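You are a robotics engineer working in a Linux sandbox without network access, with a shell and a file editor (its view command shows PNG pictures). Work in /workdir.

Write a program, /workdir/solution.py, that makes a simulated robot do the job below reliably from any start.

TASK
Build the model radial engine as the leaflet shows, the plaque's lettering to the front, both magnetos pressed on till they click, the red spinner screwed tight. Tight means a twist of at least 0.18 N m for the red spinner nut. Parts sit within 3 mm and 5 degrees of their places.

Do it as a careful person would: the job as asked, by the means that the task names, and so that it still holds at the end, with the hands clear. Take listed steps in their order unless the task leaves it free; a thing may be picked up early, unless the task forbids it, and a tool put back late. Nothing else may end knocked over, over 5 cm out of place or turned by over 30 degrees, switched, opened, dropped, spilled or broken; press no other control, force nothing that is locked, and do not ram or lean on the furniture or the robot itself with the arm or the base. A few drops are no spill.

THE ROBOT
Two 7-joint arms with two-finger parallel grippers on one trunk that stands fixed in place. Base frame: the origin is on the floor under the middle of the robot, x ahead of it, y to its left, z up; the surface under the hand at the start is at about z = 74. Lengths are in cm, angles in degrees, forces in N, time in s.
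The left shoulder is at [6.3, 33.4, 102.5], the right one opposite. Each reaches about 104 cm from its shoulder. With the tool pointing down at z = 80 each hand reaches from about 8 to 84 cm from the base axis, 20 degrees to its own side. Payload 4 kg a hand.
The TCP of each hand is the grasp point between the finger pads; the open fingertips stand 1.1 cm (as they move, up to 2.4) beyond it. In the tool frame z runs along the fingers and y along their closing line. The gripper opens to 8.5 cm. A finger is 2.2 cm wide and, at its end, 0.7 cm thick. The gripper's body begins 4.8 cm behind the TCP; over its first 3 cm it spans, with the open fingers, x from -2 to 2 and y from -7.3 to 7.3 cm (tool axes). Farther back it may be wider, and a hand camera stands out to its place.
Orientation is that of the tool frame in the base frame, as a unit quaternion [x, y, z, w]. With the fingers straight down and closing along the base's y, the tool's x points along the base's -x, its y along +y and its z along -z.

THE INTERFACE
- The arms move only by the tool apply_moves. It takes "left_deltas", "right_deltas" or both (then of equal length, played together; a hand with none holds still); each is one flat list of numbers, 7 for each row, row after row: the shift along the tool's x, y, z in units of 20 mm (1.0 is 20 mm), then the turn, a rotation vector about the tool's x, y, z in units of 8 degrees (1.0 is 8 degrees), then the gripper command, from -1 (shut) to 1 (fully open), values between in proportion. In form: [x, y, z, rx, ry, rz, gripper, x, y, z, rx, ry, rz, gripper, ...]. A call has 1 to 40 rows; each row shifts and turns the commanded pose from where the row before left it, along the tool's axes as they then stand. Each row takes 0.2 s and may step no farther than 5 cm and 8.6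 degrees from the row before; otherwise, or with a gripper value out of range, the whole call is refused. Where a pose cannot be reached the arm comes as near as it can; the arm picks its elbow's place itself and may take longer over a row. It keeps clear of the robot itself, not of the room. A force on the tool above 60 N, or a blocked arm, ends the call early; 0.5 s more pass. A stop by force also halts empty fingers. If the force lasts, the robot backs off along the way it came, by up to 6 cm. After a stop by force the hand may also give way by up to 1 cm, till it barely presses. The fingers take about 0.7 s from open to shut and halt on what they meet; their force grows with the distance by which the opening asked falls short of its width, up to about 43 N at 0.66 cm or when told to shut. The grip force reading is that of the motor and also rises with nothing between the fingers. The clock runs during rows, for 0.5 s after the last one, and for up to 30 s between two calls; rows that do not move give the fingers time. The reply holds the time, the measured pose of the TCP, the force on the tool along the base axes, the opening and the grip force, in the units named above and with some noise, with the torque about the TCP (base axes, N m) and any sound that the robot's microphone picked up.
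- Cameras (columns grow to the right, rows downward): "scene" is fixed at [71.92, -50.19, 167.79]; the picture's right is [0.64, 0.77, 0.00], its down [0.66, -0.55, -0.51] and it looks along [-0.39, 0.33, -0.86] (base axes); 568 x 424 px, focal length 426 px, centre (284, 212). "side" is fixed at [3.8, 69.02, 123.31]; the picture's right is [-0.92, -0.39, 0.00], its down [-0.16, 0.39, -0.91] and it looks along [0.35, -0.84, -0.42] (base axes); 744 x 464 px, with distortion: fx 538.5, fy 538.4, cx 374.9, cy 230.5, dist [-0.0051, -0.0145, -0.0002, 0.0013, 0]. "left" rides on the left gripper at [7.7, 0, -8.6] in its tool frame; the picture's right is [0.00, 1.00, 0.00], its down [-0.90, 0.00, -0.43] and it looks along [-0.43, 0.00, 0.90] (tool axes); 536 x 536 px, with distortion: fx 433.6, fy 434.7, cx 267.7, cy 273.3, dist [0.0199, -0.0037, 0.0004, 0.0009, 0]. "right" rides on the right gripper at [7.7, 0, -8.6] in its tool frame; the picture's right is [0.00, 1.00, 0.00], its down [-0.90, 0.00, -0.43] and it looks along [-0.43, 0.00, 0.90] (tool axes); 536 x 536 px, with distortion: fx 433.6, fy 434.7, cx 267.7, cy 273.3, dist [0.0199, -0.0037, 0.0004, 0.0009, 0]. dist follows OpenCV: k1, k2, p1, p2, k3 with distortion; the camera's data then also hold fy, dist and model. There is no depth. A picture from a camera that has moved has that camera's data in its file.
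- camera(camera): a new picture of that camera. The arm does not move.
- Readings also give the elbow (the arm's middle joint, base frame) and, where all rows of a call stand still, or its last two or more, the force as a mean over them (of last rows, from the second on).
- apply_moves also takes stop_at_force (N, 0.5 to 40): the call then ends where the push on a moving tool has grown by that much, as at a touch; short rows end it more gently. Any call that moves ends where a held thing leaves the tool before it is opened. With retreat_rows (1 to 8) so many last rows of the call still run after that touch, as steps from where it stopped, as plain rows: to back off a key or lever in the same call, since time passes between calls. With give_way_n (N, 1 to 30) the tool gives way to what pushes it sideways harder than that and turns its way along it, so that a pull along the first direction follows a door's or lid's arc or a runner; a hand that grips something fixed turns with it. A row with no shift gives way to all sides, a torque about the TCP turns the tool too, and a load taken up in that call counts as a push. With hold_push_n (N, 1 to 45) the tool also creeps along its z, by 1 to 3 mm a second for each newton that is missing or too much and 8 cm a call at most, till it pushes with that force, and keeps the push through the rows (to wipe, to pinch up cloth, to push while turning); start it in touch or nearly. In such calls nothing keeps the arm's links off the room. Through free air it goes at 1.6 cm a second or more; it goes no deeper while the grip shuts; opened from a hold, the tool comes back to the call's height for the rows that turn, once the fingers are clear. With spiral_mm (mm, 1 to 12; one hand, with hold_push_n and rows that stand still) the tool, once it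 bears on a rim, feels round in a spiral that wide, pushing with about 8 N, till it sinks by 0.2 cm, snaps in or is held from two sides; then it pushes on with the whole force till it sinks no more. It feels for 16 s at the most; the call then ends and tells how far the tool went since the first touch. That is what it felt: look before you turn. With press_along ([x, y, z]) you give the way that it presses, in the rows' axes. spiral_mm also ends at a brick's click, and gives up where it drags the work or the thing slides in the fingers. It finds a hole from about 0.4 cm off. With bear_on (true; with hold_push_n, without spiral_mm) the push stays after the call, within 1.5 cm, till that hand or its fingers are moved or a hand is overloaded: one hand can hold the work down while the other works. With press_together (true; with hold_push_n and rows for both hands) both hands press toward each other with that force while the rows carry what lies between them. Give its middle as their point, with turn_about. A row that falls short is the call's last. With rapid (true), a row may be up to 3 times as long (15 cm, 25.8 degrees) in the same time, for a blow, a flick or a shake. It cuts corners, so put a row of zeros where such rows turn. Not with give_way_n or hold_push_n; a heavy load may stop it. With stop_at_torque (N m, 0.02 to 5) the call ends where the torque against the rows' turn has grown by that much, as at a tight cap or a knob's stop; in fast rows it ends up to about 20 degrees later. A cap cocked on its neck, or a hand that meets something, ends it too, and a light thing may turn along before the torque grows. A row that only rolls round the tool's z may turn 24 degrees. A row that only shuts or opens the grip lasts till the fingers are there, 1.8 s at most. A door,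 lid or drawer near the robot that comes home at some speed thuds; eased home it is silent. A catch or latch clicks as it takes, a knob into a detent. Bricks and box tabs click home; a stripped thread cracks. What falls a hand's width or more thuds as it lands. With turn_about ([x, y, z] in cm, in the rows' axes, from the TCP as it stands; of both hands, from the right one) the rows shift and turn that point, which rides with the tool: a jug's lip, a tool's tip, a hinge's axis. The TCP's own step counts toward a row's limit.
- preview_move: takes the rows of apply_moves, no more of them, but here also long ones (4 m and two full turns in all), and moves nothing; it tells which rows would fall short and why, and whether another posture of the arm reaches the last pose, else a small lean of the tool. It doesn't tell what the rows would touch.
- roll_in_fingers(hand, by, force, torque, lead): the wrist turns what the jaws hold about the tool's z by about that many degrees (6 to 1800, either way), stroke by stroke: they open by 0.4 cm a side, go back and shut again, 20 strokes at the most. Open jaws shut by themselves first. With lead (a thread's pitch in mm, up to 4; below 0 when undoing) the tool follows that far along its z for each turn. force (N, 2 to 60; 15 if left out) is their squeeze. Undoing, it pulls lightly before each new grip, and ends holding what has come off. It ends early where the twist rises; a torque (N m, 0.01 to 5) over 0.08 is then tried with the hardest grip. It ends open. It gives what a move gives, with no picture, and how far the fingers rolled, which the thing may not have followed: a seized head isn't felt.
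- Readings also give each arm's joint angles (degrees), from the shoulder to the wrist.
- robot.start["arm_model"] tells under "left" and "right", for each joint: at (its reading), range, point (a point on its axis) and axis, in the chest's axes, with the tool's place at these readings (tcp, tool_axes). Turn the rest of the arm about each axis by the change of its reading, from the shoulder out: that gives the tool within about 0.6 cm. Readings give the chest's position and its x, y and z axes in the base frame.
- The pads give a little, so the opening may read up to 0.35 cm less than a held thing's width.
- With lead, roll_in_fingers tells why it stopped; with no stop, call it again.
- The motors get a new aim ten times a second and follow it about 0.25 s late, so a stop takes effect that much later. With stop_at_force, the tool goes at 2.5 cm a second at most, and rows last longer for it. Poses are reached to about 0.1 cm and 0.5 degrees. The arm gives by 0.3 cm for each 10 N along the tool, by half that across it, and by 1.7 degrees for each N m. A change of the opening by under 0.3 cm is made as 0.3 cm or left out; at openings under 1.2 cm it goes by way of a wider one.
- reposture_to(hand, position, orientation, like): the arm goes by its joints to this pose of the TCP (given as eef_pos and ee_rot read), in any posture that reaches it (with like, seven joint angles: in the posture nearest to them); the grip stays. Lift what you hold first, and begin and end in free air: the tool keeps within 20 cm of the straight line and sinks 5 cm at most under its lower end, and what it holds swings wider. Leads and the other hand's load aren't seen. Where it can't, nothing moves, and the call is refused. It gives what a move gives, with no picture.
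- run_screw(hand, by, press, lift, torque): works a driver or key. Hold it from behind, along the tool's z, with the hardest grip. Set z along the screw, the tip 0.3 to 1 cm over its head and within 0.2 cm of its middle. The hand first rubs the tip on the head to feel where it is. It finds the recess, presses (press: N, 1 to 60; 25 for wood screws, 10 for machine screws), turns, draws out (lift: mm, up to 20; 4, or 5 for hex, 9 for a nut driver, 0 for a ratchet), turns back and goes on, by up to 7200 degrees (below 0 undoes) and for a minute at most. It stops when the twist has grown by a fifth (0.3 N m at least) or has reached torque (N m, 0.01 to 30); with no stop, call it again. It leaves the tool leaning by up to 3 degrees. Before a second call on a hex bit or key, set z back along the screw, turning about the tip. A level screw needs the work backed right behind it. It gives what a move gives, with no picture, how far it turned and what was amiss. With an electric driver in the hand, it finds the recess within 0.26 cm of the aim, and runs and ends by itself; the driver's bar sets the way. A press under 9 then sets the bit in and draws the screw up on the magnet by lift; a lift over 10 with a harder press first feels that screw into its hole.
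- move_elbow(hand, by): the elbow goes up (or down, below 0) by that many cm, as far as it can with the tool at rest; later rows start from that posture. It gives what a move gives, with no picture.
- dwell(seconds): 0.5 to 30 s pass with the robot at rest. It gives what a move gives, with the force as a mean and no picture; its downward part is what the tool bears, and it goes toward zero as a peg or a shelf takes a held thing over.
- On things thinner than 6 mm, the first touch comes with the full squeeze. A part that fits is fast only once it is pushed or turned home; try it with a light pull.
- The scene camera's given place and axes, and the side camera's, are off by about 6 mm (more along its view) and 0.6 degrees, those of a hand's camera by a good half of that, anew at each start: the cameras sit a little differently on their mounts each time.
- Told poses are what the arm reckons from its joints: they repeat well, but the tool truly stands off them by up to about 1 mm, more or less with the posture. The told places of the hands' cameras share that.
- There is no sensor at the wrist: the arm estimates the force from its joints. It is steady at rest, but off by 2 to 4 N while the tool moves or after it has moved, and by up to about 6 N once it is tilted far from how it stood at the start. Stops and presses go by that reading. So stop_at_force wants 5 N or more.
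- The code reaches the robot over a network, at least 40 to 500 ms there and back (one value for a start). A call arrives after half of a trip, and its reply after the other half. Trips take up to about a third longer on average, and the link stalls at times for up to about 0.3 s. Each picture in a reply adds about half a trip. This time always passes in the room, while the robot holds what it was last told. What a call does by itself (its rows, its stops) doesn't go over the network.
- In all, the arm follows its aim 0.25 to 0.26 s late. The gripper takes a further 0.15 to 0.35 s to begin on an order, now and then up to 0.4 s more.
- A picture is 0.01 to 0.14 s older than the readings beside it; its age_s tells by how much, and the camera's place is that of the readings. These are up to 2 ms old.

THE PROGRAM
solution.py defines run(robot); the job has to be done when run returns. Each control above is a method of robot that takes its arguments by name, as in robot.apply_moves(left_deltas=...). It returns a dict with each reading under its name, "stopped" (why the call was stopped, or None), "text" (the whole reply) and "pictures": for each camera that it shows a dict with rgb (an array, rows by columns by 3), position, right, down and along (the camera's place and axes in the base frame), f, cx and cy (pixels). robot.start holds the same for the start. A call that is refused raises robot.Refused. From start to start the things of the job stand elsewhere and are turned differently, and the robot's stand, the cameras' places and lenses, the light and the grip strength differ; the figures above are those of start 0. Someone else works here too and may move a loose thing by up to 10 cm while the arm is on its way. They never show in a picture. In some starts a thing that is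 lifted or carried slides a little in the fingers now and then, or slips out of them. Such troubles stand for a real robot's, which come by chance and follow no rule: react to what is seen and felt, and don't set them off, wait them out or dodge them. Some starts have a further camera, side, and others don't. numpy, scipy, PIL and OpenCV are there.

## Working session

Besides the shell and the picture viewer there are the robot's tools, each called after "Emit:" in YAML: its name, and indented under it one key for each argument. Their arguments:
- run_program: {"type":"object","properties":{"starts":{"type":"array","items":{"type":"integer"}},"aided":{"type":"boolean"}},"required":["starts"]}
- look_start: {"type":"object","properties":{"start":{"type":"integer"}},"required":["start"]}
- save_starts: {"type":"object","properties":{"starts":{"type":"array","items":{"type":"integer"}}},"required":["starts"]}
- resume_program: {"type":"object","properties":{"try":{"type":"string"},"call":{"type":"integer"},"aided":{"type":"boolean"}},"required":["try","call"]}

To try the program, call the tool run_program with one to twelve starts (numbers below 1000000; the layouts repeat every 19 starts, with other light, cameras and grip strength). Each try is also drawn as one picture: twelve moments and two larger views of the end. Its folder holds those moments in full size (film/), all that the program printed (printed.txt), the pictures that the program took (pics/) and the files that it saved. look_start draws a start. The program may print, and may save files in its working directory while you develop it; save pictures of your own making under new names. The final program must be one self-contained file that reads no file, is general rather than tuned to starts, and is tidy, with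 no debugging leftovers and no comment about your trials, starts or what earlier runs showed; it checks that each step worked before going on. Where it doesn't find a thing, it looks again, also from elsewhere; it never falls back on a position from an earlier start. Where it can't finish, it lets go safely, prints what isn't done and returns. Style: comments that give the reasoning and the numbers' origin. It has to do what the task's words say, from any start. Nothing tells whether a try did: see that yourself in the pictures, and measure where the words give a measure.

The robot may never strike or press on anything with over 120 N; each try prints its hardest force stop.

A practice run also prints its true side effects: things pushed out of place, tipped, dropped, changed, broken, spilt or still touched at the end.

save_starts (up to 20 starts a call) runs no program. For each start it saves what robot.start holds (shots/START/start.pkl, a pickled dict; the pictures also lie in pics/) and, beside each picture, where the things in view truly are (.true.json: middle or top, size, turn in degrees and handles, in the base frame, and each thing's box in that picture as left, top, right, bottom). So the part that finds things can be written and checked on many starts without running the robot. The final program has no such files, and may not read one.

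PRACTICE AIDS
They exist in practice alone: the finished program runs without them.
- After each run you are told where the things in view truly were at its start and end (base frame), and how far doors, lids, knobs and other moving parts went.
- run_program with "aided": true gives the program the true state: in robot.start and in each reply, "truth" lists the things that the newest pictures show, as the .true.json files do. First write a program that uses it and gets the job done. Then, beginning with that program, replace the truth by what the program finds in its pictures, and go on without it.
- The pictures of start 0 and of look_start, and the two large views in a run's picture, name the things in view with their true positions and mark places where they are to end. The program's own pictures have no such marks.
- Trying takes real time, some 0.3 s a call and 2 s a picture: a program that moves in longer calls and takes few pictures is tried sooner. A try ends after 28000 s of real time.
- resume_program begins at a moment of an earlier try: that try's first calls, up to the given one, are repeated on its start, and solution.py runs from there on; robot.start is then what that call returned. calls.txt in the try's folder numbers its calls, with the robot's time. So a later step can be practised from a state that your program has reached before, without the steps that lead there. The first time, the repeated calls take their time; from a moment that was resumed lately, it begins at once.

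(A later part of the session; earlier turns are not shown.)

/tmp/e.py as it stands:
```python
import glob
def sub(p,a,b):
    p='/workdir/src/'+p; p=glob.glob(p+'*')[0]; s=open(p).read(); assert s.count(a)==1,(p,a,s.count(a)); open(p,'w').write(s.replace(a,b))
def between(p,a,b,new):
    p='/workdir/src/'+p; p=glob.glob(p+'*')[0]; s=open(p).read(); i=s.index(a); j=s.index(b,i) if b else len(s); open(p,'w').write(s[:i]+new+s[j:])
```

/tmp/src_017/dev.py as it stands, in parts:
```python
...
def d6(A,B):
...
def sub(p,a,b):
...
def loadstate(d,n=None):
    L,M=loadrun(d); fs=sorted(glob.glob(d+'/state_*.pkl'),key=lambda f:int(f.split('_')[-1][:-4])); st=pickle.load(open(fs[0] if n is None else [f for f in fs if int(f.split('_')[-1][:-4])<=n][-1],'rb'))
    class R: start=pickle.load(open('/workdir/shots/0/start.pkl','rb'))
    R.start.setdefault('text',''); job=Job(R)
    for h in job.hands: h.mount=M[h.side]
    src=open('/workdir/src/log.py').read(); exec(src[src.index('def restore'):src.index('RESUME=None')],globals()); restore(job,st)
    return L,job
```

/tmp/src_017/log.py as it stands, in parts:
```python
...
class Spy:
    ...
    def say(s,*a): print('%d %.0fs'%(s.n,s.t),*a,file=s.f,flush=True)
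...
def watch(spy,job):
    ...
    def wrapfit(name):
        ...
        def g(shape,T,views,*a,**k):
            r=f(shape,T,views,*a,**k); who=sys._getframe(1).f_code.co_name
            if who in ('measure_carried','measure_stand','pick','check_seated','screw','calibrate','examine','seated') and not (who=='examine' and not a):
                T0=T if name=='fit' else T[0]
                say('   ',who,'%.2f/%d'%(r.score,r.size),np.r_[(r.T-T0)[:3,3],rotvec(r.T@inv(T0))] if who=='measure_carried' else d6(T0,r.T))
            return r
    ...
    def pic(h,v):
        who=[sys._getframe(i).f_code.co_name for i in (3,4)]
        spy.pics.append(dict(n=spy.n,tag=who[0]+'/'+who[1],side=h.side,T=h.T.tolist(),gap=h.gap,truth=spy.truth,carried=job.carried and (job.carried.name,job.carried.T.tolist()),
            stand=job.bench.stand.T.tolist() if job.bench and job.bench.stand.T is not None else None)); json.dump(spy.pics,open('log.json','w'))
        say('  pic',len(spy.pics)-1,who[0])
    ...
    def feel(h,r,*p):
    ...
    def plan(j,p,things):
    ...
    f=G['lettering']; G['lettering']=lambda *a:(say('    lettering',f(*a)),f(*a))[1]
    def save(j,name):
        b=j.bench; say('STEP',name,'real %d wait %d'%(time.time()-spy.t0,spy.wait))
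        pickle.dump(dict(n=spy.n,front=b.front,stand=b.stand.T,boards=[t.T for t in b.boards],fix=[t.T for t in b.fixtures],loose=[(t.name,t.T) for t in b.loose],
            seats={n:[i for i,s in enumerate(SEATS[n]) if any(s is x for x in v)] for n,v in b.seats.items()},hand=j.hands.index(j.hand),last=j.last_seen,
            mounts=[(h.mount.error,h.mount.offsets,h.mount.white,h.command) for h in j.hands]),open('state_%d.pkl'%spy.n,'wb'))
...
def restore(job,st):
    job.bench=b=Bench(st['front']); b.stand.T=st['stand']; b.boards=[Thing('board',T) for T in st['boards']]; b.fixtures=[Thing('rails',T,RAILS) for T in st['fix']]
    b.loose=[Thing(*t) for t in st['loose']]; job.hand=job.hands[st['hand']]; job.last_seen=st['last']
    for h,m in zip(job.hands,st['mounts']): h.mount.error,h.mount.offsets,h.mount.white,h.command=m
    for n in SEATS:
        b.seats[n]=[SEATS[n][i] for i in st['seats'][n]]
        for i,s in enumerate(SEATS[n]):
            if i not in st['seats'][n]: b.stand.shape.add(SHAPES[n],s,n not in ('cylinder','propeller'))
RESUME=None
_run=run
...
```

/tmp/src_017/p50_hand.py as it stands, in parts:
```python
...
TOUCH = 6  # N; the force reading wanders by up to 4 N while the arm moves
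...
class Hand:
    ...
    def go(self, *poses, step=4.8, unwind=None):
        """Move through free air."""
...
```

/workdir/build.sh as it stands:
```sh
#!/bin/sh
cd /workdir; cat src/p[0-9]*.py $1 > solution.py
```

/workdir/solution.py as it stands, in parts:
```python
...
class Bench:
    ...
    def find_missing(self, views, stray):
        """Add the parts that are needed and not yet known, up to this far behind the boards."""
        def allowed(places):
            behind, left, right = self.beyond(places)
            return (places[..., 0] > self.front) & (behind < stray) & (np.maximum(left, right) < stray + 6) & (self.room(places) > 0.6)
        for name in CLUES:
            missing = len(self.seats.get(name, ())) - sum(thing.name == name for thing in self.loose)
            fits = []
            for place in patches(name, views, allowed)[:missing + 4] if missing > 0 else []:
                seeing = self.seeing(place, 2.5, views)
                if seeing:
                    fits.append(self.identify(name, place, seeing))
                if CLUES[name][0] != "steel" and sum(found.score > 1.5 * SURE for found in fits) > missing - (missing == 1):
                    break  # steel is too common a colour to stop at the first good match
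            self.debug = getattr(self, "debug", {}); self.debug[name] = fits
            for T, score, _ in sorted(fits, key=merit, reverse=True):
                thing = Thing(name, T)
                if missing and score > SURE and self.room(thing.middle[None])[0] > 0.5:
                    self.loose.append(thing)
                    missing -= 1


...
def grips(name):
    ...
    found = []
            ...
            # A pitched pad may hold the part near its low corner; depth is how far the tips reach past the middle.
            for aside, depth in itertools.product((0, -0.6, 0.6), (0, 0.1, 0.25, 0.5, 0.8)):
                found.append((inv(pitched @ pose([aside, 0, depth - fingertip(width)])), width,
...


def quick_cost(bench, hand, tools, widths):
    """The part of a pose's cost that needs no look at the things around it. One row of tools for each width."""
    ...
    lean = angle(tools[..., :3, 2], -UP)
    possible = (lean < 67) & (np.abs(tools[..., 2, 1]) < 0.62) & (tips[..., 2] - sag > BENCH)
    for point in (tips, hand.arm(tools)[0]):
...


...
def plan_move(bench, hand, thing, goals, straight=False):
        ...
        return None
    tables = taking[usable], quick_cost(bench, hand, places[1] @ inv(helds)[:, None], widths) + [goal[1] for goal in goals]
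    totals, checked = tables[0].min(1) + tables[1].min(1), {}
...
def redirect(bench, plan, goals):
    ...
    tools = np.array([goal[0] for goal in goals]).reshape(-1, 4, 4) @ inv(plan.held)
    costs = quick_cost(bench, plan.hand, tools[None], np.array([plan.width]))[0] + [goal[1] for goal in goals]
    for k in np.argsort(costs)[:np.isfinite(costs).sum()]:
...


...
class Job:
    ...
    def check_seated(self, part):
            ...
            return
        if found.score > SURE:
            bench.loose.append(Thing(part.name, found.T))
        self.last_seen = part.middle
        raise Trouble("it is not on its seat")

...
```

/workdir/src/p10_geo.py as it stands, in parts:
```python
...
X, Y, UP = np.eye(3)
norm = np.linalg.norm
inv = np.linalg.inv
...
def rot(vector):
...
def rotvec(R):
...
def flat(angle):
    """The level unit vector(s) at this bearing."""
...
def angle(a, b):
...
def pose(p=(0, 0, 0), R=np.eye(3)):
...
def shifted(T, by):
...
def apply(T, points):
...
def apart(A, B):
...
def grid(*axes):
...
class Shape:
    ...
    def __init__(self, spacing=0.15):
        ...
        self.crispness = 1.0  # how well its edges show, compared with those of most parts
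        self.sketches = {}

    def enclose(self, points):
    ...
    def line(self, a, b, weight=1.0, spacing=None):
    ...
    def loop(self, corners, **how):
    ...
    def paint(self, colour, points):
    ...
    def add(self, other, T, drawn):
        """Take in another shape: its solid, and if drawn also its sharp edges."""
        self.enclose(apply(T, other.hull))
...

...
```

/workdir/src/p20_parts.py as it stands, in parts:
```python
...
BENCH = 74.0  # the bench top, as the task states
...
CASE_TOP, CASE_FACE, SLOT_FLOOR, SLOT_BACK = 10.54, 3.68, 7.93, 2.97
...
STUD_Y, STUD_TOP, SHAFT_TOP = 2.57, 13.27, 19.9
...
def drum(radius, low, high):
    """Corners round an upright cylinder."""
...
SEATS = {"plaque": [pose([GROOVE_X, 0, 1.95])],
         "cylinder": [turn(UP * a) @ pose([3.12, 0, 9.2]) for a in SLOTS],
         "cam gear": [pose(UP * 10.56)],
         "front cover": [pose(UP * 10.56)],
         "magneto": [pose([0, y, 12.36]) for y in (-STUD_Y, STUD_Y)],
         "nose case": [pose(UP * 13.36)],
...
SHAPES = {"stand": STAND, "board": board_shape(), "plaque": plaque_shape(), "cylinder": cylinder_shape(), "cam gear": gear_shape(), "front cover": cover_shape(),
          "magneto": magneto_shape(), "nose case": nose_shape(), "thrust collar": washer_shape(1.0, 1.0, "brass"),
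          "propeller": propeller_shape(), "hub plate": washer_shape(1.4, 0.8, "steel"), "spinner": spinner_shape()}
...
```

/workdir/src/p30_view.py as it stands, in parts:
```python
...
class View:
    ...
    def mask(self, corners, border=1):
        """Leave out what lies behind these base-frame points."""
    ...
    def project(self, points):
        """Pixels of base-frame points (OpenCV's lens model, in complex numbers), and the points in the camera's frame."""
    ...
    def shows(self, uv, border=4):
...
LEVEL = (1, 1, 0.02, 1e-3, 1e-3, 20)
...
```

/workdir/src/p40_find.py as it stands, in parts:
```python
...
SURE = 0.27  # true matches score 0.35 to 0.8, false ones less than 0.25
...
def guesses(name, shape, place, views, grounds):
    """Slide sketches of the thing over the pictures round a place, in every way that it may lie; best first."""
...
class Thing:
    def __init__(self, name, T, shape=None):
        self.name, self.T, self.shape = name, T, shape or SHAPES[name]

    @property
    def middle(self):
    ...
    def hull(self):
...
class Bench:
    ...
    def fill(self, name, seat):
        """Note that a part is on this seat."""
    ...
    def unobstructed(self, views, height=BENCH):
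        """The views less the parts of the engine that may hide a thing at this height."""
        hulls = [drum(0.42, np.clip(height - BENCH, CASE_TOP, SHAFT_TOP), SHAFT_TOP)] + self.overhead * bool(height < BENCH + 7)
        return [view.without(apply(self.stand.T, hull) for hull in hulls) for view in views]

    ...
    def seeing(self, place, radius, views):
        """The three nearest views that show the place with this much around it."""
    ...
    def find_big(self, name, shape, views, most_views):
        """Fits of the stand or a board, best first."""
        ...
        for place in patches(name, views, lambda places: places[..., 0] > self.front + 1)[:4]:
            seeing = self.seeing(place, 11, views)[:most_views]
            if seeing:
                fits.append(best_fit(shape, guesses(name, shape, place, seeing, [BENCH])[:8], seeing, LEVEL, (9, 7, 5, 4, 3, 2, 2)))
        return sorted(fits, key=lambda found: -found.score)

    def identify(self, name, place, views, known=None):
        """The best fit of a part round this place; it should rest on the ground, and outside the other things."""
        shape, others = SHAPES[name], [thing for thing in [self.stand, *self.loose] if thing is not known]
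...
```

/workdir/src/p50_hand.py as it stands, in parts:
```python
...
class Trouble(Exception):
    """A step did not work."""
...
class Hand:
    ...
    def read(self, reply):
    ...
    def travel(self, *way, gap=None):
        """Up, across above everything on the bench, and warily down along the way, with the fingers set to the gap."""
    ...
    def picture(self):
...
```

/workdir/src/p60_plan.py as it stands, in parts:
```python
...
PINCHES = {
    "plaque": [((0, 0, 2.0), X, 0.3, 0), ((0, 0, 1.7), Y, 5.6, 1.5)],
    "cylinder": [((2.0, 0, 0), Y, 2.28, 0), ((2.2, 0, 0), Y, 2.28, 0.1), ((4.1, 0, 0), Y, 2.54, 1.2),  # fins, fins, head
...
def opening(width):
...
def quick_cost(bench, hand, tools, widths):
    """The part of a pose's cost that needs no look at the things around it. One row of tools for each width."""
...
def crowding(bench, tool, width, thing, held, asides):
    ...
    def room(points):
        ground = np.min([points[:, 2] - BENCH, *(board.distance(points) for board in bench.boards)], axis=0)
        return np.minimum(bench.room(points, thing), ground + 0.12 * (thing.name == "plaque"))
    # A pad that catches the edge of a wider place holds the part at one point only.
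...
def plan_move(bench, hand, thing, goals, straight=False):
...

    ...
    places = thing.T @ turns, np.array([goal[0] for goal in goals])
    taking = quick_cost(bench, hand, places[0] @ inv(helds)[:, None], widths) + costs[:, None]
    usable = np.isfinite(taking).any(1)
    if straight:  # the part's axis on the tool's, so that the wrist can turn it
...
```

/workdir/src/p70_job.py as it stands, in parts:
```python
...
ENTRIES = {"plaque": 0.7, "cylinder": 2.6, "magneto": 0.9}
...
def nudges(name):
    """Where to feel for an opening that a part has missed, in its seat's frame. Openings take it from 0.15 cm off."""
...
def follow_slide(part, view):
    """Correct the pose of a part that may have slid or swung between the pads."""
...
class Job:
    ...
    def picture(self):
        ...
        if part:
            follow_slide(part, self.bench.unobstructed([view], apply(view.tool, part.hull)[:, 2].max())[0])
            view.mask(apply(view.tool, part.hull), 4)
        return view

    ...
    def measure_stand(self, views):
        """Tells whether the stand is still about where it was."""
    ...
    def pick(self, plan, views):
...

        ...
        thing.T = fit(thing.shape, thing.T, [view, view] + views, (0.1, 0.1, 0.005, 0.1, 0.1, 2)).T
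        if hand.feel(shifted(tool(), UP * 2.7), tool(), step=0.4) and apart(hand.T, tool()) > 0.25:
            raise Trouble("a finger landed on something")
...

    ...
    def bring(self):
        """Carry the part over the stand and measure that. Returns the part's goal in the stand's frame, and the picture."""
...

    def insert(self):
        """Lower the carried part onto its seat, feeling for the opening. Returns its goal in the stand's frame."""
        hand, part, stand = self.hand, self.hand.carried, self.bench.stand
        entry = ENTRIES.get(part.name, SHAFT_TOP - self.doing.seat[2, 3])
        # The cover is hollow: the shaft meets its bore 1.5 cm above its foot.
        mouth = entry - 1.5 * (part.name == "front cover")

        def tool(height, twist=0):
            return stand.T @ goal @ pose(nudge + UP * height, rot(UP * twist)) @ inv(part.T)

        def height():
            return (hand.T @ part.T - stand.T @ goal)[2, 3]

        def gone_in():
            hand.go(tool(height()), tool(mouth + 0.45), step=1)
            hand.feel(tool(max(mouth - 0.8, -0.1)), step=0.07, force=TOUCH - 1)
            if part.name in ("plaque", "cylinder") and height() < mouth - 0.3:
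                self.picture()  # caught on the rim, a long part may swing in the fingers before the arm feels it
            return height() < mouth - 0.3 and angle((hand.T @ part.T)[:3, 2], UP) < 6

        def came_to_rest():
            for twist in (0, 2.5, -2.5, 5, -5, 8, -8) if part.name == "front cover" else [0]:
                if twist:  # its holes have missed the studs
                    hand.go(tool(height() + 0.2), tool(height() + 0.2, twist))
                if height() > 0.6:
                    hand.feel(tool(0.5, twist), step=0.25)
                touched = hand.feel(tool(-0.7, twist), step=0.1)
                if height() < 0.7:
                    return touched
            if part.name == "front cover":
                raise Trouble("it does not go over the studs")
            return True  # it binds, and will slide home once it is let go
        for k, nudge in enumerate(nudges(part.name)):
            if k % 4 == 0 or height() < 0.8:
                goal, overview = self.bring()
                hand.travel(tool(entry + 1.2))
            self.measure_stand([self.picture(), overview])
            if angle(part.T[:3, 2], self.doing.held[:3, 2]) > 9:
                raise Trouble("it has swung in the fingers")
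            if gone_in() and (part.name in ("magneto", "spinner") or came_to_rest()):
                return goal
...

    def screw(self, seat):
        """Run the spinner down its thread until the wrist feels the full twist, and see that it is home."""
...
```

```bash
cd /workdir; python3 - <<'E'
exec(open('/tmp/e.py').read())
between('p70','    def insert(self):','    def screw','''    def insert(self):
        """Lower the carried part onto its seat, feeling for the opening. Returns its goal in the stand's frame."""
        hand, part, stand = self.hand, self.hand.carried, self.bench.stand
        entry = ENTRIES.get(part.name, SHAFT_TOP - self.doing.seat[2, 3])

        def tool(height, twist=0):
            return stand.T @ goal @ pose(nudge + UP * height, rot(UP * twist)) @ inv(part.T)

        def height():
            return (hand.T @ part.T - stand.T @ goal)[2, 3]

        def lower(rim, aside=0.0):
            """Slowly past this height, so that a miss is a light touch. Returns the height reached."""
            hand.feel(tool(height()) @ pose(Y * aside), tool(rim + 0.45) @ pose(Y * aside))
            hand.feel(tool(max(rim - 0.8, -0.1)) @ pose(Y * aside), step=0.07, force=TOUCH - 1)
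            return height()

        def gone_in():
            if part.name == "spinner":  # it sinks just 0.28 cm before its thread bears, so compare with a sure miss
                rim = lower(entry, 0.5)
                hand.go(shifted(hand.T, UP))
                return lower(rim) < rim - 0.15
            rim = entry - 1.5 * (part.name == "front cover")  # which is hollow that deep
            if lower(rim) < rim - 0.3 and part.name in ("plaque", "cylinder"):
                self.picture()  # caught on the rim, a long part may swing in the fingers before the arm feels it
            return height() < rim - 0.3 and angle((hand.T @ part.T)[:3, 2], UP) < 6

        def came_to_rest():
            for twist in (0, 2.5, -2.5, 5, -5, 8, -8):
                if twist:  # the cover's holes have missed the studs
                    hand.go(tool(height() + 0.2), tool(height() + 0.2, twist))
                if height() > 0.6:
                    hand.feel(tool(0.5, twist), step=0.25)
                touched = hand.feel(tool(-0.7, twist), step=0.1)
                if height() < 0.7 or part.name != "front cover":  # a part that binds slides home once it is let go
                    return touched
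            raise Trouble("it does not go over the studs")
        misses = 0
        for nudge in nudges(part.name):
            if misses % 4 == 0:
                goal, overview = self.bring()
                hand.travel(tool(entry + 1.2))
            self.measure_stand([self.picture(), overview])
            if angle(part.T[:3, 2], self.doing.held[:3, 2]) > 9:
                raise Trouble("it has swung in the fingers")
            if not gone_in():
                misses += 1
            elif part.name in ("magneto", "spinner") or came_to_rest():
                return goal
            else:
                misses = 0  # nothing bears it: the stand has been moved
            hand.go(shifted(hand.T, UP * max(1.2, entry + 0.6 - height())), step=1)
        raise Trouble("it does not go in")

    def press_home(self):
        """A magneto snaps onto its stud at about 10 N; push fits take up to 24 N."""
        for force in (12, 24):
            self.hand.feel(shifted(self.hand.T, -UP * 1.5), step=0.1, force=force)
            if "snap" in self.hand.heard:
                return
        raise Trouble("it does not click")

''')
sub('p70','''        if hand.feel(shifted(tool(), UP * 2.7)''','''        thing.tried.append(tool())
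        if hand.feel(shifted(tool(), UP * 2.7)''')
sub('p40','''shape or SHAPES[name]
''','''shape or SHAPES[name]
        self.tried = []  # tool poses with which it could not be picked up
''')
sub('p60','''    taking = quick_cost(bench, hand, places[0] @ inv(helds)[:, None], widths) + costs[:, None]
''','''    tools = places[0] @ inv(helds)[:, None]
    taking = quick_cost(bench, hand, tools, widths) + costs[:, None]
    taking += sum(0.8 * (norm((tools - tool)[..., :3, :3], axis=(-2, -1)) < 0.6) for tool in thing.tried)
''')
sub('log.py',"('measure_carried','measure_stand'","('follow_slide','fitted'")
sub('log.py',"if who=='measure_carried'","if who=='follow_slide'")
sub('log.py',"carried=job.carried and (job.carried.name,job.carried.T.tolist())","carried=h.carried and (h.carried.name,h.carried.T.tolist())")
sub('log.py',"last=j.last_seen,","")
sub('log.py',"; job.last_seen=st['last']","")
between('log.py',"        b.seats[n]=[SEATS[n][i]","RESUME=None","""        for i,s in enumerate(SEATS[n]):
            if i not in st['seats'][n]: b.fill(n,s)
""")
sub('log.py',"    def save(j,name):","""    fs=G['follow_slide']
    def slide(part,view):
        T,m=part.T,part.middle; fs(part,view); say('      slid',part.middle-m,rotvec(part.T@inv(T)))
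    G['follow_slide']=slide
    def save(j,name):""")
E
cat > /tmp/a.py <<'E'
exec(open('/workdir/src/dev.py').read())
np.set_printoptions(precision=2)
bf=best_fit
def best_fit(*a,**k):
    global LAST; LAST=bf(*a,**k); return LAST
for r in map(int,sys.argv[1:]):
    d='/workdir/runs/017_start%d'%r; L,job=loadstate(d); seen=collections.Counter()
    for i,l in enumerate(L):
        if l['carried'] and L[i-1]['tag'].startswith('pick'):
            name=l['carried'][0]; seen[name]+=1
            if seen[name]>5: continue
            part=Thing(name,np.array(l['carried'][1])); T,m=part.T,part.middle; job.bench.stand.T=np.array(l['stand']); t=time.time()
            v=l['view']; follow_slide(part,job.bench.unobstructed([v],apply(v.tool,part.hull)[:,2].max())[0])
            print(r,i,name[:5],'%.2f'%LAST.score,'raw',apply(LAST.T,part.shape.middle)-m,np.round(rotvec(LAST.T@inv(T)),1),'->',part.middle-m,np.round(rotvec(part.T@inv(T)),1))
E
export OMP_NUM_THREADS=1; python3 /tmp/a.py 19 40 > /tmp/o1 & python3 /tmp/a.py 41 39 > /tmp/o2; wait; cat /tmp/o1 /tmp/o2 | sed 's/  */ /g'
```

```text
19 38 plaqu 0.66 raw [-0.12 -0. 0.3 ] [-0. 6.4 0.1] -> [ 0. -0. 0.14] [-0. 6. 0.1]
19 47 cylin 0.44 raw [ 0.04 0.01 -0.07] [-0. 0.9 0. ] -> [-0.01 0.01 -0.01] [ 0. -0. 0.]
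19 54 cylin 0.47 raw [ 0.09 0.02 -0.07] [ 0. 1.2 -0.3] -> [-0. 0.02 0.04] [-0. -0. 0.]
19 63 cylin 0.41 raw [0.04 0.01 0.14] [-0.2 -1.4 -0.2] -> [-0.05 0.01 0.24] [ 0. 0. -0.]
19 70 cylin 0.39 raw [-0.06 0.02 0.34] [ 0.1 -1.7 0.3] -> [-0.08 0.02 0.35] [ 0. -0.5 0.1]
19 77 cylin 0.44 raw [ 0.05 -0. -0.01] [0.3 0.2 0.7] -> [-0.01 -0. 0.06] [-0. -0. 0.]
40 29 plaqu 0.51 raw [ 0.26 -0. -0.01] [-0.1 5.4 0.2] -> [ 0.09 -0. 0.23] [-0.1 5. 0.2]
40 41 cylin 0.49 raw [ 0.09 0.02 -0.06] [-0.2 0.6 -0.1] -> [-0. 0.01 0.05] [-0. -0. -0.]
40 48 cylin 0.50 raw [ 0.06 0.02 -0.09] [-0.4 0.9 -0.6] -> [-0.01 0.02 -0.01] [0. 0. 0.]
40 55 cylin 0.39 raw [-0.03 0.01 0.05] [ 0.1 -0.9 -0.2] -> [-0.01 0.01 0.02] [ 0. 0. -0.]
40 62 cylin 0.53 raw [ 0.09 -0. -0.09] [-0.3 1. 0.3] -> [ 0.01 -0. 0.02] [ 0. -0. 0.]
40 69 cylin 0.45 raw [ 0.09 0. -0.07] [-0.3 0.4 -0.1] -> [-0. 0. 0.04] [-0. 0. -0.]
40 119 cam g 0.48 raw [ 0.1 0.02 -0.11] [0.2 0.3 0.4] -> [ 0.02 0.01 -0.01] [-0. -0. -0.]
41 29 plaqu 0.56 raw [-0.03 0.01 0.01] [0.2 0.5 0.2] -> [-0.01 0.01 -0.01] [-0. -0. -0.]
41 35 cylin 0.45 raw [ 0.06 0.02 -0.1 ] [1. 1.5 0.5] -> [-0.01 0.02 -0.01] [0.4 0.6 0.2]
41 42 cylin 0.47 raw [ 0.04 0. -0.07] [-0.1 0.8 0.1] -> [-0.01 0. -0.01] [-0. 0. -0.]
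41 52 cylin 0.48 raw [ 0.01 0.03 -0.14] [-0.6 0.9 -0.1] -> [-0.05 0.02 -0.05] [ 0. 0. -0.]
41 59 cylin 0.43 raw [-0.05 -0.01 -0.12] [-0.2 1.3 0.8] -> [-0.08 -0.01 -0.07] [-0. 0.1 0.1]
41 67 cylin 0.53 raw [-0.08 0.01 -0.11] [-0.1 2.2 0.3] -> [-0.09 0.01 -0.07] [-0.1 1.2 0.1]
41 105 cam g 0.56 raw [ 0.27 0.01 -0.25] [ 0.1 -2.8 0.2] -> [0.04 0.01 0.03] [ 0. -0.5 0. ]
41 111 cam g 0.58 raw [ 0.08 0.01 -0.14] [-0.1 -0.3 -0.3] -> [-0.01 0.01 -0.01] [-0. 0. 0.]
41 117 front 0.50 raw [ 0.15 0.02 -0.11] [-0. 0.2 -0.4] -> [0.01 0.01 0.05] [-0. -0. -0.]
41 123 magne 0.42 raw [ 0.06 0.02 -0.08] [ 0.2 -2.2 0. ] -> [0. 0.01 0. ] [-0. -0. -0.]
41 140 magne 0.46 raw [ 0.15 0.02 -0.18] [ 0.1 -2.8 0. ] -> [0.01 0.02 0.02] [ 0. -0. 0.]
41 149 magne 0.44 raw [ 0.08 0.02 -0.13] [ 0.1 -0.2 0. ] -> [-0. 0.02 -0. ] [-0. 0. -0.]
41 163 magne 0.50 raw [ 0.14 0.02 -0.23] [-0.2 -2.9 -0. ] -> [-0.01 0.02 -0.01] [0. 0. 0.]
41 169 magne 0.43 raw [-0.03 0.01 -0.01] [ 0.1 4.5 -0. ] -> [-0.03 0.01 -0.02] [ 0. 1.7 -0. ]
39 29 plaqu 0.68 raw [-0.01 -0. -0.07] [-0.1 0.7 0.1] -> [-0.03 -0. -0.02] [ 0. 0. -0.]
39 54 plaqu 0.69 raw [ 0. -0. -0.06] [-0.2 0.3 0.3] -> [-0.02 -0. -0.02] [ 0. -0. -0.]
39 63 cylin 0.52 raw [ 0.09 0.02 -0.06] [-0.2 0.7 -0.4] -> [0.01 0.02 0.04] [ 0. -0. -0.]
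39 70 cylin 0.45 raw [ 0.1 0.03 -0.14] [-0.7 1. -0.7] -> [-0. 0.02 -0.01] [ 0. -0. 0.]
39 77 cylin 0.52 raw [ 0.01 0.03 -0.15] [-0.2 1.6 -0.1] -> [-0.06 0.03 -0.04] [-0. 0.3 -0. ]
39 84 cylin 0.46 raw [ 0.1 0. -0.06] [-0.1 1.2 0.2] -> [-0.01 0. 0.08] [ 0. 0. -0.]
39 90 cylin 0.45 raw [ 0.07 -0. -0.09] [0.6 1.2 0.7] -> [ 0. -0. -0.] [0. 0. 0.]
39 181 cam g 0.52 raw [ 0.21 0.02 -0.33] [ 0.1 -0.1 0.2] -> [-0.02 0.01 -0.02] [ 0. -0. -0.]
39 187 cam g 0.55 raw [ 0.15 0.02 -0.19] [ 0.1 -0.3 0.1] -> [ 0.03 0.02 -0.04] [ 0. -0. -0.]
39 196 front 0.49 raw [ 0.12 0.01 -0.12] [0.6 0.4 0.2] -> [0.02 0.01 0. ] [ 0. -0. -0.]
39 202 magne 0.32 raw [ 0.06 0. -0.05] [-0.1 -4.1 0.1] -> [0.01 0. 0.02] [-0. -1.2 0. ]
39 212 magne 0.33 raw [0.04 0. 0.04] [ 0.1 -0.3 -0.1] -> [0.02 0. 0.06] [0. 0. 0.]
39 219 magne 0.34 raw [ 0.14 0.01 -0.26] [0. 3.5 0. ] -> [-0.02 0. -0.02] [0. 0. 0.]
39 229 magne 0.33 raw [ 0.03 0.01 -0.02] [ 0. -0.9 -0. ] -> [0. 0.01 0.01] [0. 0. 0.]
39 239 magne 0.31 raw [ 0.12 0.03 -0.25] [ 0. 3.9 -0.1] -> [-0.03 0.02 -0.03] [ 0. 0.7 -0. ]
```

```bash
cd /workdir; python3 - <<'E'
exec(open('/tmp/e.py').read())
between('p20','''    s.loop([(-0.15, -2.8, 2.7)''','''    s.paint("brass", grid([-0.15''','''    for x, y in grid([-0.15, 0.15], [-2.8, 2.8]):
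        s.line((x, y, 0.3), (x, y, 2.7), 2)
        s.line((x, 0, 2.7), (x, y, 2.7))
        s.line((x, 0, 0), (x, y, 0), 0.2)  # mostly hidden by rails or groove
        for z in (0, 2.7):
            s.line((0, y, z), (0.6 * x, y, z), 1.5, 0.05)
''')
E
cat > /tmp/a.py <<'E'
exec(open('/workdir/src/dev.py').read())
np.set_printoptions(precision=2)
bf=best_fit
def best_fit(*a,**k):
    global LAST; LAST=bf(*a,**k); return LAST
for r in map(int,sys.argv[1:]):
    d='/workdir/runs/017_start%d'%r; L,job=loadstate(d); seen=collections.Counter()
    for i,l in enumerate(L):
        if l['carried'] and l['carried'][0]=='plaque':
            name=l['carried'][0]
            if L[i-1]['tag'].startswith('pick'): T0=np.array(l['carried'][1])
            if r==39 and 34<i<53 and i%3: continue
            part=Thing(name,T0); T,m=part.T,part.middle; job.bench.stand.T=np.array(l['stand']); t=time.time()
            v=l['view']; follow_slide(part,v)
            print(r,i,name[:5],'%.2f'%LAST.score,'raw',apply(LAST.T,part.shape.middle)-m,np.round(rotvec(LAST.T@inv(T)),1),'->',part.middle-m,np.round(rotvec(part.T@inv(T)),1))
E
export OMP_NUM_THREADS=1; python3 /tmp/a.py 19 40 41 39 | sed 's/  */ /g'
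```

```text
19 38 plaqu 0.40 raw [-0.06 0. 0.08] [ 0.1 1.8 -0. ] -> [-0. 0. 0.01] [ 0. 0.4 -0. ]
19 39 plaqu 0.45 raw [-0.05 0. 0.08] [0. 1.2 0.1] -> [-0. 0. 0.02] [ 0. -0. -0.]
40 29 plaqu 0.59 raw [ 0.07 -0.01 -0.25] [-0.1 -0.7 0.2] -> [-0.06 -0.01 -0.05] [0. 0. 0.]
40 30 plaqu 0.37 raw [ 0.06 -0.01 0.03] [-0.3 12.3 1.1] -> [ 0.04 -0.01 0.05] [-0.3 12.1 1.1]
40 31 plaqu 0.56 raw [ 0.08 0. -0.28] [ 0.1 -0.2 0. ] -> [-0.06 0. -0.05] [0. 0. 0.]
40 32 plaqu 0.38 raw [ 0.05 -0.02 -0.21] [-0.8 -1.1 0.7] -> [-0.06 -0.02 -0.04] [0. 0. 0.]
40 33 plaqu 0.48 raw [ 0.09 -0. -0.32] [-0.1 -1. 0.3] -> [-0.08 -0. -0.06] [0. 0. 0.]
40 34 plaqu 0.41 raw [0.05 0. 0.05] [ 0.1 12.6 0.6] -> [0.04 0. 0.06] [ 0.1 12.4 0.6]
40 35 plaqu 0.33 raw [-0.12 -0.01 -0.44] [-0.3 2.4 0. ] -> [-0.25 -0.01 -0.18] [-0.1 1.3 0. ]
40 36 plaqu 0.53 raw [-0.18 -0. -0.38] [-0. 3.9 -0.4] -> [-0.27 -0. -0.2 ] [-0. 3.3 -0.4]
41 29 plaqu 0.62 raw [-0.04 0.01 -0.1 ] [ 0.2 -0.8 0.2] -> [-0.06 0.01 -0.04] [-0. -0. -0.]
41 30 plaqu 0.35 raw [0.06 0.02 0.82] [ 0.1 1.1 -0.4] -> [0.11 0.02 0.74] [-0. -0. -0.]
39 29 plaqu 0.72 raw [-0.01 -0.01 -0.09] [-0.1 0.4 0.2] -> [-0.04 -0. -0.03] [ 0. 0. -0.]
39 30 plaqu 0.51 raw [-0.03 0. -0.03] [ 0.2 -0.9 0. ] -> [-0.03 0. -0.02] [ 0. 0. -0.]
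39 31 plaqu 0.58 raw [-0.13 0.02 0.07] [ 0.2 -7. 0.7] -> [-0.06 0.02 -0.03] [ 0.2 -6.6 0.7]
39 32 plaqu 0.57 raw [-0.13 0.02 0.03] [ 0. -8. 0.8] -> [-0.08 0.02 -0.04] [ 0. -7.6 0.8]
39 33 plaqu 0.48 raw [-0.14 -0.01 0.03] [-0.7 -8.1 0.3] -> [-0.08 -0.01 -0.04] [-0.6 -7.7 0.3]
39 34 plaqu 0.52 raw [-0.15 -0. -0.03] [-0.7 -8.3 0.5] -> [-0.12 -0. -0.08] [-0.6 -8. 0.5]
39 36 plaqu 0.08 raw [ 0.11 -0. -0.03] [ 0.1 23.5 0. ] -> [0. 0. 0.] [ 0. 0. -0.]
39 39 plaqu 0.09 raw [ 0.07 -0.01 -0.01] [-0.2 11.1 -0.6] -> [0. 0. 0.] [ 0. 0. -0.]
39 42 plaqu 0.17 raw [-0.15 -0.02 0.02] [ -0.2 -22.1 0.5] -> [0. 0. 0.] [ 0. 0. -0.]
39 45 plaqu 0.13 raw [0.19 0.01 0.77] [ 0.4 -4.4 -1.4] -> [0. 0. 0.] [ 0. 0. -0.]
39 48 plaqu 0.36 raw [-0.15 0. 0.12] [ 0.3 -20.2 -0.1] -> [-0.09 0. 0.03] [ 0.3 -20.1 -0.1]
39 54 plaqu 0.69 raw [-0. -0.01 -0.08] [-0.2 0. 0.3] -> [-0.03 -0.01 -0.02] [ 0. -0. -0.]
39 55 plaqu 0.54 raw [-0.08 -0.01 0.14] [-0. 0.8 0.4] -> [ 0. -0.01 0.03] [ 0. -0. -0.]
```

```bash
cd /workdir; python3 - <<'E'
exec(open('/tmp/e.py').read())
sub('p60','[((0, 0, 2.0), X, 0.3, 0), ((0, 0, 1.7), Y, 5.6, 1.5)]','[((0, 0, 1.7), Y, 5.6, 0), ((0, 0, 2.0), X, 0.3, 1.2)]')
sub('p70','''            follow_slide(part, self.bench.unobstructed([view], apply(view.tool, part.hull)[:, 2].max())[0])
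            view.mask(apply(view.tool, part.hull), 4)
''','''            hull = apply(view.tool, part.hull)
            if part.name != "plaque" or hull[:, 2].min() > BENCH + 10:  # lower down, the groove's brass would be taken for it
                follow_slide(part, *self.bench.unobstructed([view], hull[:, 2].max()))
            view.mask(hull, 4)
''')
sub('p70','''part.name in ("plaque", "cylinder"):
                self.picture()  # caught on the rim, a long part may''','''part.name == "cylinder":
                self.picture()  # caught on the rim, it may''')
sub('p40','''        hulls = [drum(0.42, np.clip(height - BENCH, CASE_TOP, SHAFT_TOP), SHAFT_TOP)] + self.overhead * bool(height < BENCH + 7)
''','''        hulls = self.overhead * bool(height < BENCH + 7)
        if height < BENCH + SHAFT_TOP:
            hulls.append(drum(0.42, max(height - BENCH, CASE_TOP), SHAFT_TOP))
''')
E
cat /tmp/g.py /tmp/p.py
```

```text
exec(open('/workdir/src/dev.py').read())
cal=pickle.load(open('/tmp/cal.pkl','rb'))
def setup(i):
    d=DATA[i]; L,M=loadrun(d)
    for s in M: M[s].white=cal[d][s][1]; M[s].error=cal[d][s][0]
    V=[l['view'] for l in L if l['tag']=='survey']; S,B,res=pickle.load(open('/tmp/found_%s.pkl'%d[-2:],'rb'))
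    b=Bench(front_edge(V)); b.stand.T=S; b.boards=[Thing('board',x) for x in B]; b.loose=[Thing(n,T) for n,T,sc in res if sc>SURE]
    return b,V,L,res
exec(open('/tmp/g.py').read())
class R: start=pickle.load(open('/workdir/shots/0/start.pkl','rb'))
R.start.setdefault('text','')
hands=[Hand(R,'left'),Hand(R,'right')]
def desc(p):
    a=p.thing.T@p.spin@inv(p.held); b=p.goal@inv(p.held)
    return '%s c%.1f w%.1f lean %d>%d%s'%(p.hand.side[0],p.cost,p.width,np.sign(a[2,0])*angle(a[:3,2],-UP),np.sign(b[2,0])*angle(b[:3,2],-UP),' aside' if norm(p.aside)>0 else '')
def simulate(b):
    o=[]
    for name in SEATS:
        while b.seats[name]:
            things=sorted([t for t in b.loose if t.name==name],key=lambda t:t.tilt); t0=time.time()
            if not things: o.append('NO '+name); break
            for k in range(4):
                p=next(filter(None,(plan_fitting(b,hands,t) for t in things)),None)
                if p: break
                q=next(filter(None,(plan_setting_down(b,hands,t) for t in things)),None)
                if not q: break
                o.append('[relay %d>%d %s]'%(q.thing.tilt,angle(q.goal[:3,2],UP),desc(q))); q.thing.T=q.goal; things=[q.thing]
                if q.thing.tilt<45: T=turned(q.goal,swing(q.goal[:3,2],UP)); q.thing.T=shifted(T,-UP*b.height(q.thing.shape,T))
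            if not p: o.append('FAIL '+name); b.seats[name].pop(); continue
            o.append('%s %s (%.0fs)'%(name[:3],desc(p),time.time()-t0)); b.loose.remove(p.thing); b.seats[name]=[s for s in b.seats[name] if s is not p.seat]; b.stand.shape.add(p.thing.shape,p.seat,False)
    return '; '.join(o)
if __name__=='__main__':
  for i in sys.argv[1:]:
    b,V,L,res=setup(int(i))
    for t in b.loose: t.T=shifted(t.T,-UP*b.height(t.shape,t.T))
    print(DATA[int(i)][-2:],simulate(b),flush=True)
```

```bash
cd /workdir; sed -i 's/b.seats\[name\]=\[s for s in b.seats\[name\] if s is not p.seat\]; b.stand.shape.add(p.thing.shape,p.seat,False)/b.fill(name,p.seat)/' /tmp/p.py; sed -i "s/return '%s c%.1f w%.1f lean %d>%d%s'%(p.hand.side\[0\],p.cost,p.width,/return '%s c%.1f w%.1f d%.1f %d>%d%s'%(p.hand.side[0],p.cost,p.width,fingertip(p.width)-apply(p.held,[q[0] for q in PINCHES[p.thing.name] if q[2]==p.width][0])[2],/; s/ (%.0fs)'%(name\[:3\],desc(p),time.time()-t0)/%s'%(name[:3],desc(p),' SLOW%d'%(time.time()-t0) if time.time()-t0>12 else '')/" /tmp/p.py; export OMP_NUM_THREADS=1; python3 /tmp/p.py 0 2 > /tmp/o1 2>&1 & python3 /tmp/p.py 3 4 > /tmp/o2 2>&1; wait; cat /tmp/o1 /tmp/o2
cat > /tmp/a.py <<'E'
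exec(open('/workdir/src/dev.py').read())
np.set_printoptions(precision=2)
for r,n0 in ((40,470),(41,620),(39,490)):
    d='/workdir/runs/017_start%d'%r; L,job=loadstate(d,n0); b=job.bench; k=0
    for i,l in enumerate(L):
        if n0<l['n']<n0+70 and not l['carried']:
            v=l['view']; dist=apart(v.camera,b.stand.T)
            if dist>34 and v.shows(v.project(b.stand.T[:3,3])[0],130) and k<4:
                k+=1; t=time.time(); f=b.find_big('stand',b.stand.shape,[v],1); print(r,i,'%.0f'%dist,['%.2f'%x.score for x in f],f and d6(b.stand.T,f[0].T)[[0,1,5]],'%.0fs'%(time.time()-t))
E
python3 /tmp/a.py
```

```text
20 pla l c0.7 w5.6 d0.8 9>6; cyl l c1.5 w2.3 d0.8 0>0; cyl l c1.5 w2.3 d0.8 0>0; cyl l c1.4 w2.3 d0.8 1>0; cyl l c4.5 w2.5 d0.8 -21>-23; cyl l c2.7 w2.3 d0.5 -14>-17; cyl l c2.1 w2.3 d0.5 13>17; [relay 84>0 l c4.4 w6.0 d0.5 -36>47]; cyl r c1.3 w2.3 d0.8 0>0; cam r c2.2 w3.8 d-0.0 29>30; fro r c1.0 w7.2 d0.5 29>30; mag r c0.9 w1.8 d0.5 -11>-12; mag r c0.9 w1.8 d0.5 -11>-11; nos r c0.9 w3.0 d0.3 -7>-6; thr r c1.0 w2.0 d0.2 -9>0; pro r c0.7 w2.8 d0.5 -6>0; hub r c1.6 w2.8 d0.1 -12>-18; spi r c1.3 w2.8 d0.2 1>0
28 pla l c0.6 w5.6 d0.8 -1>0; cyl l c2.3 w2.3 d0.5 -5>-6; cyl l c1.4 w2.3 d0.5 11>12; cyl l c2.5 w2.5 d0.8 19>18 aside; cyl l c1.4 w2.3 d0.8 2>0; cyl r c1.8 w2.3 d0.8 -3>0; [relay 13>0 l c1.4 w2.3 d0.8 7>17]; cyl l c2.0 w2.3 d0.8 -6>-6; [relay 93>0 l c7.4 w6.0 d0.3 -51>42]; cyl r c2.0 w2.3 d0.8 0>0; cam r c1.7 w3.8 d0.1 17>29; fro r c1.0 w7.2 d0.5 29>29; mag r c0.8 w1.8 d0.5 -11>-11; mag r c0.9 w1.8 d0.8 1>0; nos r c0.9 w3.0 d0.3 -4>6; thr r c0.9 w2.0 d0.2 -4>0; pro r c0.6 w2.8 d0.8 -3>0; hub r c0.9 w2.8 d0.2 -17>6; spi r c1.0 w2.8 d0.2 8>0
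19 pla r c1.0 w5.6 d0.8 -1>0; cyl l c1.8 w2.3 d0.8 1>0; cyl r c2.3 w2.3 d0.8 1>0; cyl r c1.4 w2.3 d0.8 -1>0; cyl l c1.7 w2.3 d0.8 -1>0; cyl l c2.1 w2.3 d0.8 2>0; cyl r c1.8 w2.3 d0.8 -4>0; [relay 91>0 l c5.8 w6.0 d0.2 -44>47]; cyl r c1.7 w2.3 d0.8 0>0; [relay 162>89 r c1.8 w3.8 d0.5 -30>42]; cam r c4.3 w3.8 d0.0 -47>42; fro r c1.1 w7.2 d0.5 30>30; mag r c0.9 w1.8 d0.5 -11>-12; mag r c0.9 w1.8 d0.5 -11>-11; nos r c0.9 w3.0 d0.3 -6>-6; thr r c1.0 w2.0 d0.2 -3>-11; pro r c0.7 w2.8 d0.5 -1>0; hub r c1.0 w2.8 d0.2 -8>-11; spi r c1.7 w2.8 d0.2 -21>0
21 pla l c0.5 w5.6 d0.8 -9>-5; cyl l c1.3 w2.3 d0.8 0>0; cyl l c1.4 w2.3 d0.8 1>0; cyl l c1.5 w2.3 d0.8 1>0; cyl l c2.6 w2.5 d0.8 21>23; cyl l c2.0 w2.3 d0.8 -3>0; cyl l c2.9 w2.3 d0.1 -15>-11; [relay 21>0 l c3.3 w2.3 d0.5 -14>-36]; cyl l c1.4 w2.3 d0.8 0>0; cam r c2.2 w3.8 d0.1 17>29; fro l c1.4 w7.2 d0.5 29>30; mag r c1.1 w1.8 d0.8 -6>-6; mag l c1.3 w1.8 d0.8 -2>0; nos r c1.3 w3.0 d0.3 -7>-5; thr r c1.4 w2.0 d0.2 4>-5; pro r c2.7 w2.8 d0.5 -18>0; hub r c1.4 w2.8 d0.2 -4>-5; spi r c2.0 w2.8 d0.2 0>0
40 125 36 ['0.42'] [ 0.17 -0.03  0.23] 1s
40 126 36 ['0.08'] [  5.33  -0.15 177.33] 1s
40 127 36 ['0.40'] [ 0.11 -0.01 -1.15] 1s
40 128 36 ['0.62'] [ 0.13 -0.05  0.32] 1s
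41 179 36 ['0.50'] [ 0.03  0.19 -0.01] 2s
41 180 36 ['0.45'] [ 0.11  0.34 -0.65] 2s
41 181 36 ['0.07'] [ -0.44   4.03 -83.03] 1s
41 182 36 ['0.13'] [ 0.17 -0.16  0.03] 1s
39 138 34 ['0.14'] [-0.91  0.34  4.02] 1s
39 139 35 ['0.20'] [-0.29  0.76 -5.25] 1s
39 140 38 ['0.51'] [-0.11  0.07  0.01] 1s
39 141 38 ['0.16'] [ 0.66 -0.42  4.3 ] 1s
```

```bash
cd /workdir; python3 - <<'E'
exec(open('/tmp/e.py').read())
sub('p10','''        self.sketches = {}
        if drawn:''','''        self.paints += [(colour, apply(T, points)) for colour, points in other.paints]
        self.sketches = {}
        if drawn:''')
sub('p10','its solid, and if drawn','its solid and colours, and if drawn')
between('p40','''            seeing = self.seeing(place, 11, views)''','''        return sorted(fits, key=lambda found: -found.score)''','''            seeing = self.seeing(place, 11, views)[:most_views]
            # Where much of it is hidden, its middle may be well off that of the patch.
            for near in [place, *(place + 5.5 * flat(np.arange(0, 360, 60)))] if seeing else []:
                fits.append(best_fit(shape, guesses(name, shape, near, seeing, [BENCH])[:8], seeing, LEVEL, (12, 9, 7, 5, 4, 3, 2, 2)))
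                if any(found.score > 1.3 * SURE for found in fits):
                    break
''')
E
export OMP_NUM_THREADS=1; sed -i "s/for x in f\]/for x in f[:3]]/" /tmp/a.py; python3 /tmp/a.py
```

```text
40 125 36 ['0.63'] [ 0.17 -0.03  0.23] 2s
40 126 36 ['0.60', '0.12', '0.09'] [0.09 0.03 0.31] 4s
40 127 36 ['0.61', '0.32', '0.22'] [0.11 0.01 0.4 ] 6s
40 128 36 ['0.62', '0.19', '0.12'] [ 0.13 -0.05  0.31] 4s
41 179 36 ['0.56'] [ 0.03  0.2  -0.69] 2s
41 180 36 ['0.50'] [ 0.1   0.34 -0.85] 2s
41 181 36 ['0.47', '0.26', '0.12'] [ 0.2   0.24 -0.99] 6s
41 182 36 ['0.47'] [ 0.12  0.16 -0.82] 1s
39 138 34 ['0.61', '0.15'] [-0.07 -0.    0.11] 3s
39 139 35 ['0.66', '0.20', '0.11'] [-0.1  -0.03  0.17] 4s
39 140 38 ['0.55', '0.18', '0.17'] [-0.11  0.07  0.02] 5s
39 141 38 ['0.59', '0.12', '0.10'] [0.   0.05 0.1 ] 4s
```

```bash
cd /workdir; python3 - <<'E'
exec(open('/tmp/e.py').read())
sub('p40','found.score > 1.3 * SURE for found in fits','found.score > 1.5 * SURE for found in fits')
sub('p70','''        if found.score > SURE:
            stand.T = found.T
        return found.score > SURE''','''        if found.score > 1.25 * SURE:
            stand.T = found.T
        return found.score > 1.25 * SURE''')
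sub('p60','itertools.product((0, -0.6, 0.6), (0, 0.1, 0.25, 0.5, 0.8))','itertools.product((0, -0.7, 0.7), (0, 0.12, 0.24, 0.37, 0.5, 0.8))')
sub('p60','ground + 0.12 * (thing.name == "plaque"))','ground + 0.1)  # the fingertips may graze the ground')
sub('p60','def quick_cost(bench, hand, tools, widths):','def quick_cost(hand, tools, widths, floor=BENCH):')
sub('p60','(tips[..., 2] - sag > BENCH)','(tips[..., 2] - sag > floor)')
sub('p60','quick_cost(bench, hand, tools, widths) +','quick_cost(hand, tools, widths, thing.hull[:, 2].min()) +')
sub('p60','quick_cost(bench, hand, places[1]','quick_cost(hand, places[1]')
sub('p60','quick_cost(bench, plan.hand,','quick_cost(plan.hand,')
E
export OMP_NUM_THREADS=1; python3 /tmp/p.py 1 > /tmp/o1 2>&1 & python3 /tmp/p.py 5 > /tmp/o2 2>&1; wait; cat /tmp/o1 /tmp/o2; ./build.sh src/log.py; python3 -m pyflakes solution.py 2>&1 | head
```

```text
24 pla l c0.6 w5.6 d0.8 5>5; cyl l c1.8 w2.3 d0.8 1>0; cyl l c1.2 w2.3 d0.8 -1>0; cyl l c1.4 w2.3 d0.8 4>0; cyl l c1.2 w2.3 d0.8 -20>0; [relay 89>0 l c6.1 w6.0 d0.5 54>-36]; cyl r c1.2 w2.3 d0.8 0>0; [relay 91>0 l c5.9 w6.0 d0.2 -45>47]; cyl l c1.3 w2.3 d0.8 0>0; [relay 174>89 l c4.0 w6.0 d0.4 -44>48]; [relay 89>0 r c3.4 w6.0 d0.5 -42>47]; cyl l c1.6 w2.3 d0.8 0>0; cam r c2.3 w3.8 d0.1 28>30; fro r c1.4 w7.2 d0.5 29>30; mag r c1.0 w1.8 d0.8 2>0; mag l c1.4 w1.8 d0.8 -2>0; nos r c1.1 w3.0 d0.4 -1>0; thr l c2.2 w2.0 d0.2 13>-29; pro r c1.3 w2.8 d0.5 8>6; hub r c1.2 w2.8 d0.4 -3>-5; spi r c1.2 w2.8 d0.4 -1>0
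29 pla l c0.7 w5.6 d0.8 5>6; cyl l c1.3 w2.3 d0.8 0>0; cyl l c1.5 w2.3 d0.8 0>0; cyl l c2.2 w2.3 d0.8 0>0; cyl l c1.5 w2.3 d0.8 0>0; cyl l c1.3 w2.3 d0.8 -2>0; [relay 102>0 l c6.5 w6.0 d0.5 54>-47]; cyl l c1.4 w2.3 d0.8 0>0; NO cylinder; cam r c2.3 w3.8 d0.1 29>30; fro r c1.3 w7.2 d0.5 29>30; mag r c1.0 w1.8 d0.8 -1>0; mag l c1.2 w1.8 d0.4 -7>-5; nos r c1.1 w3.0 d0.4 0>0; thr r c4.4 w2.0 d-0.0 55>-35; pro r c1.0 w2.8 d0.5 -2>0; hub r c1.4 w2.8 d0.4 -7>6; spi r c1.2 w2.8 d0.4 0>0
python3.13: No module named pyflakes
```

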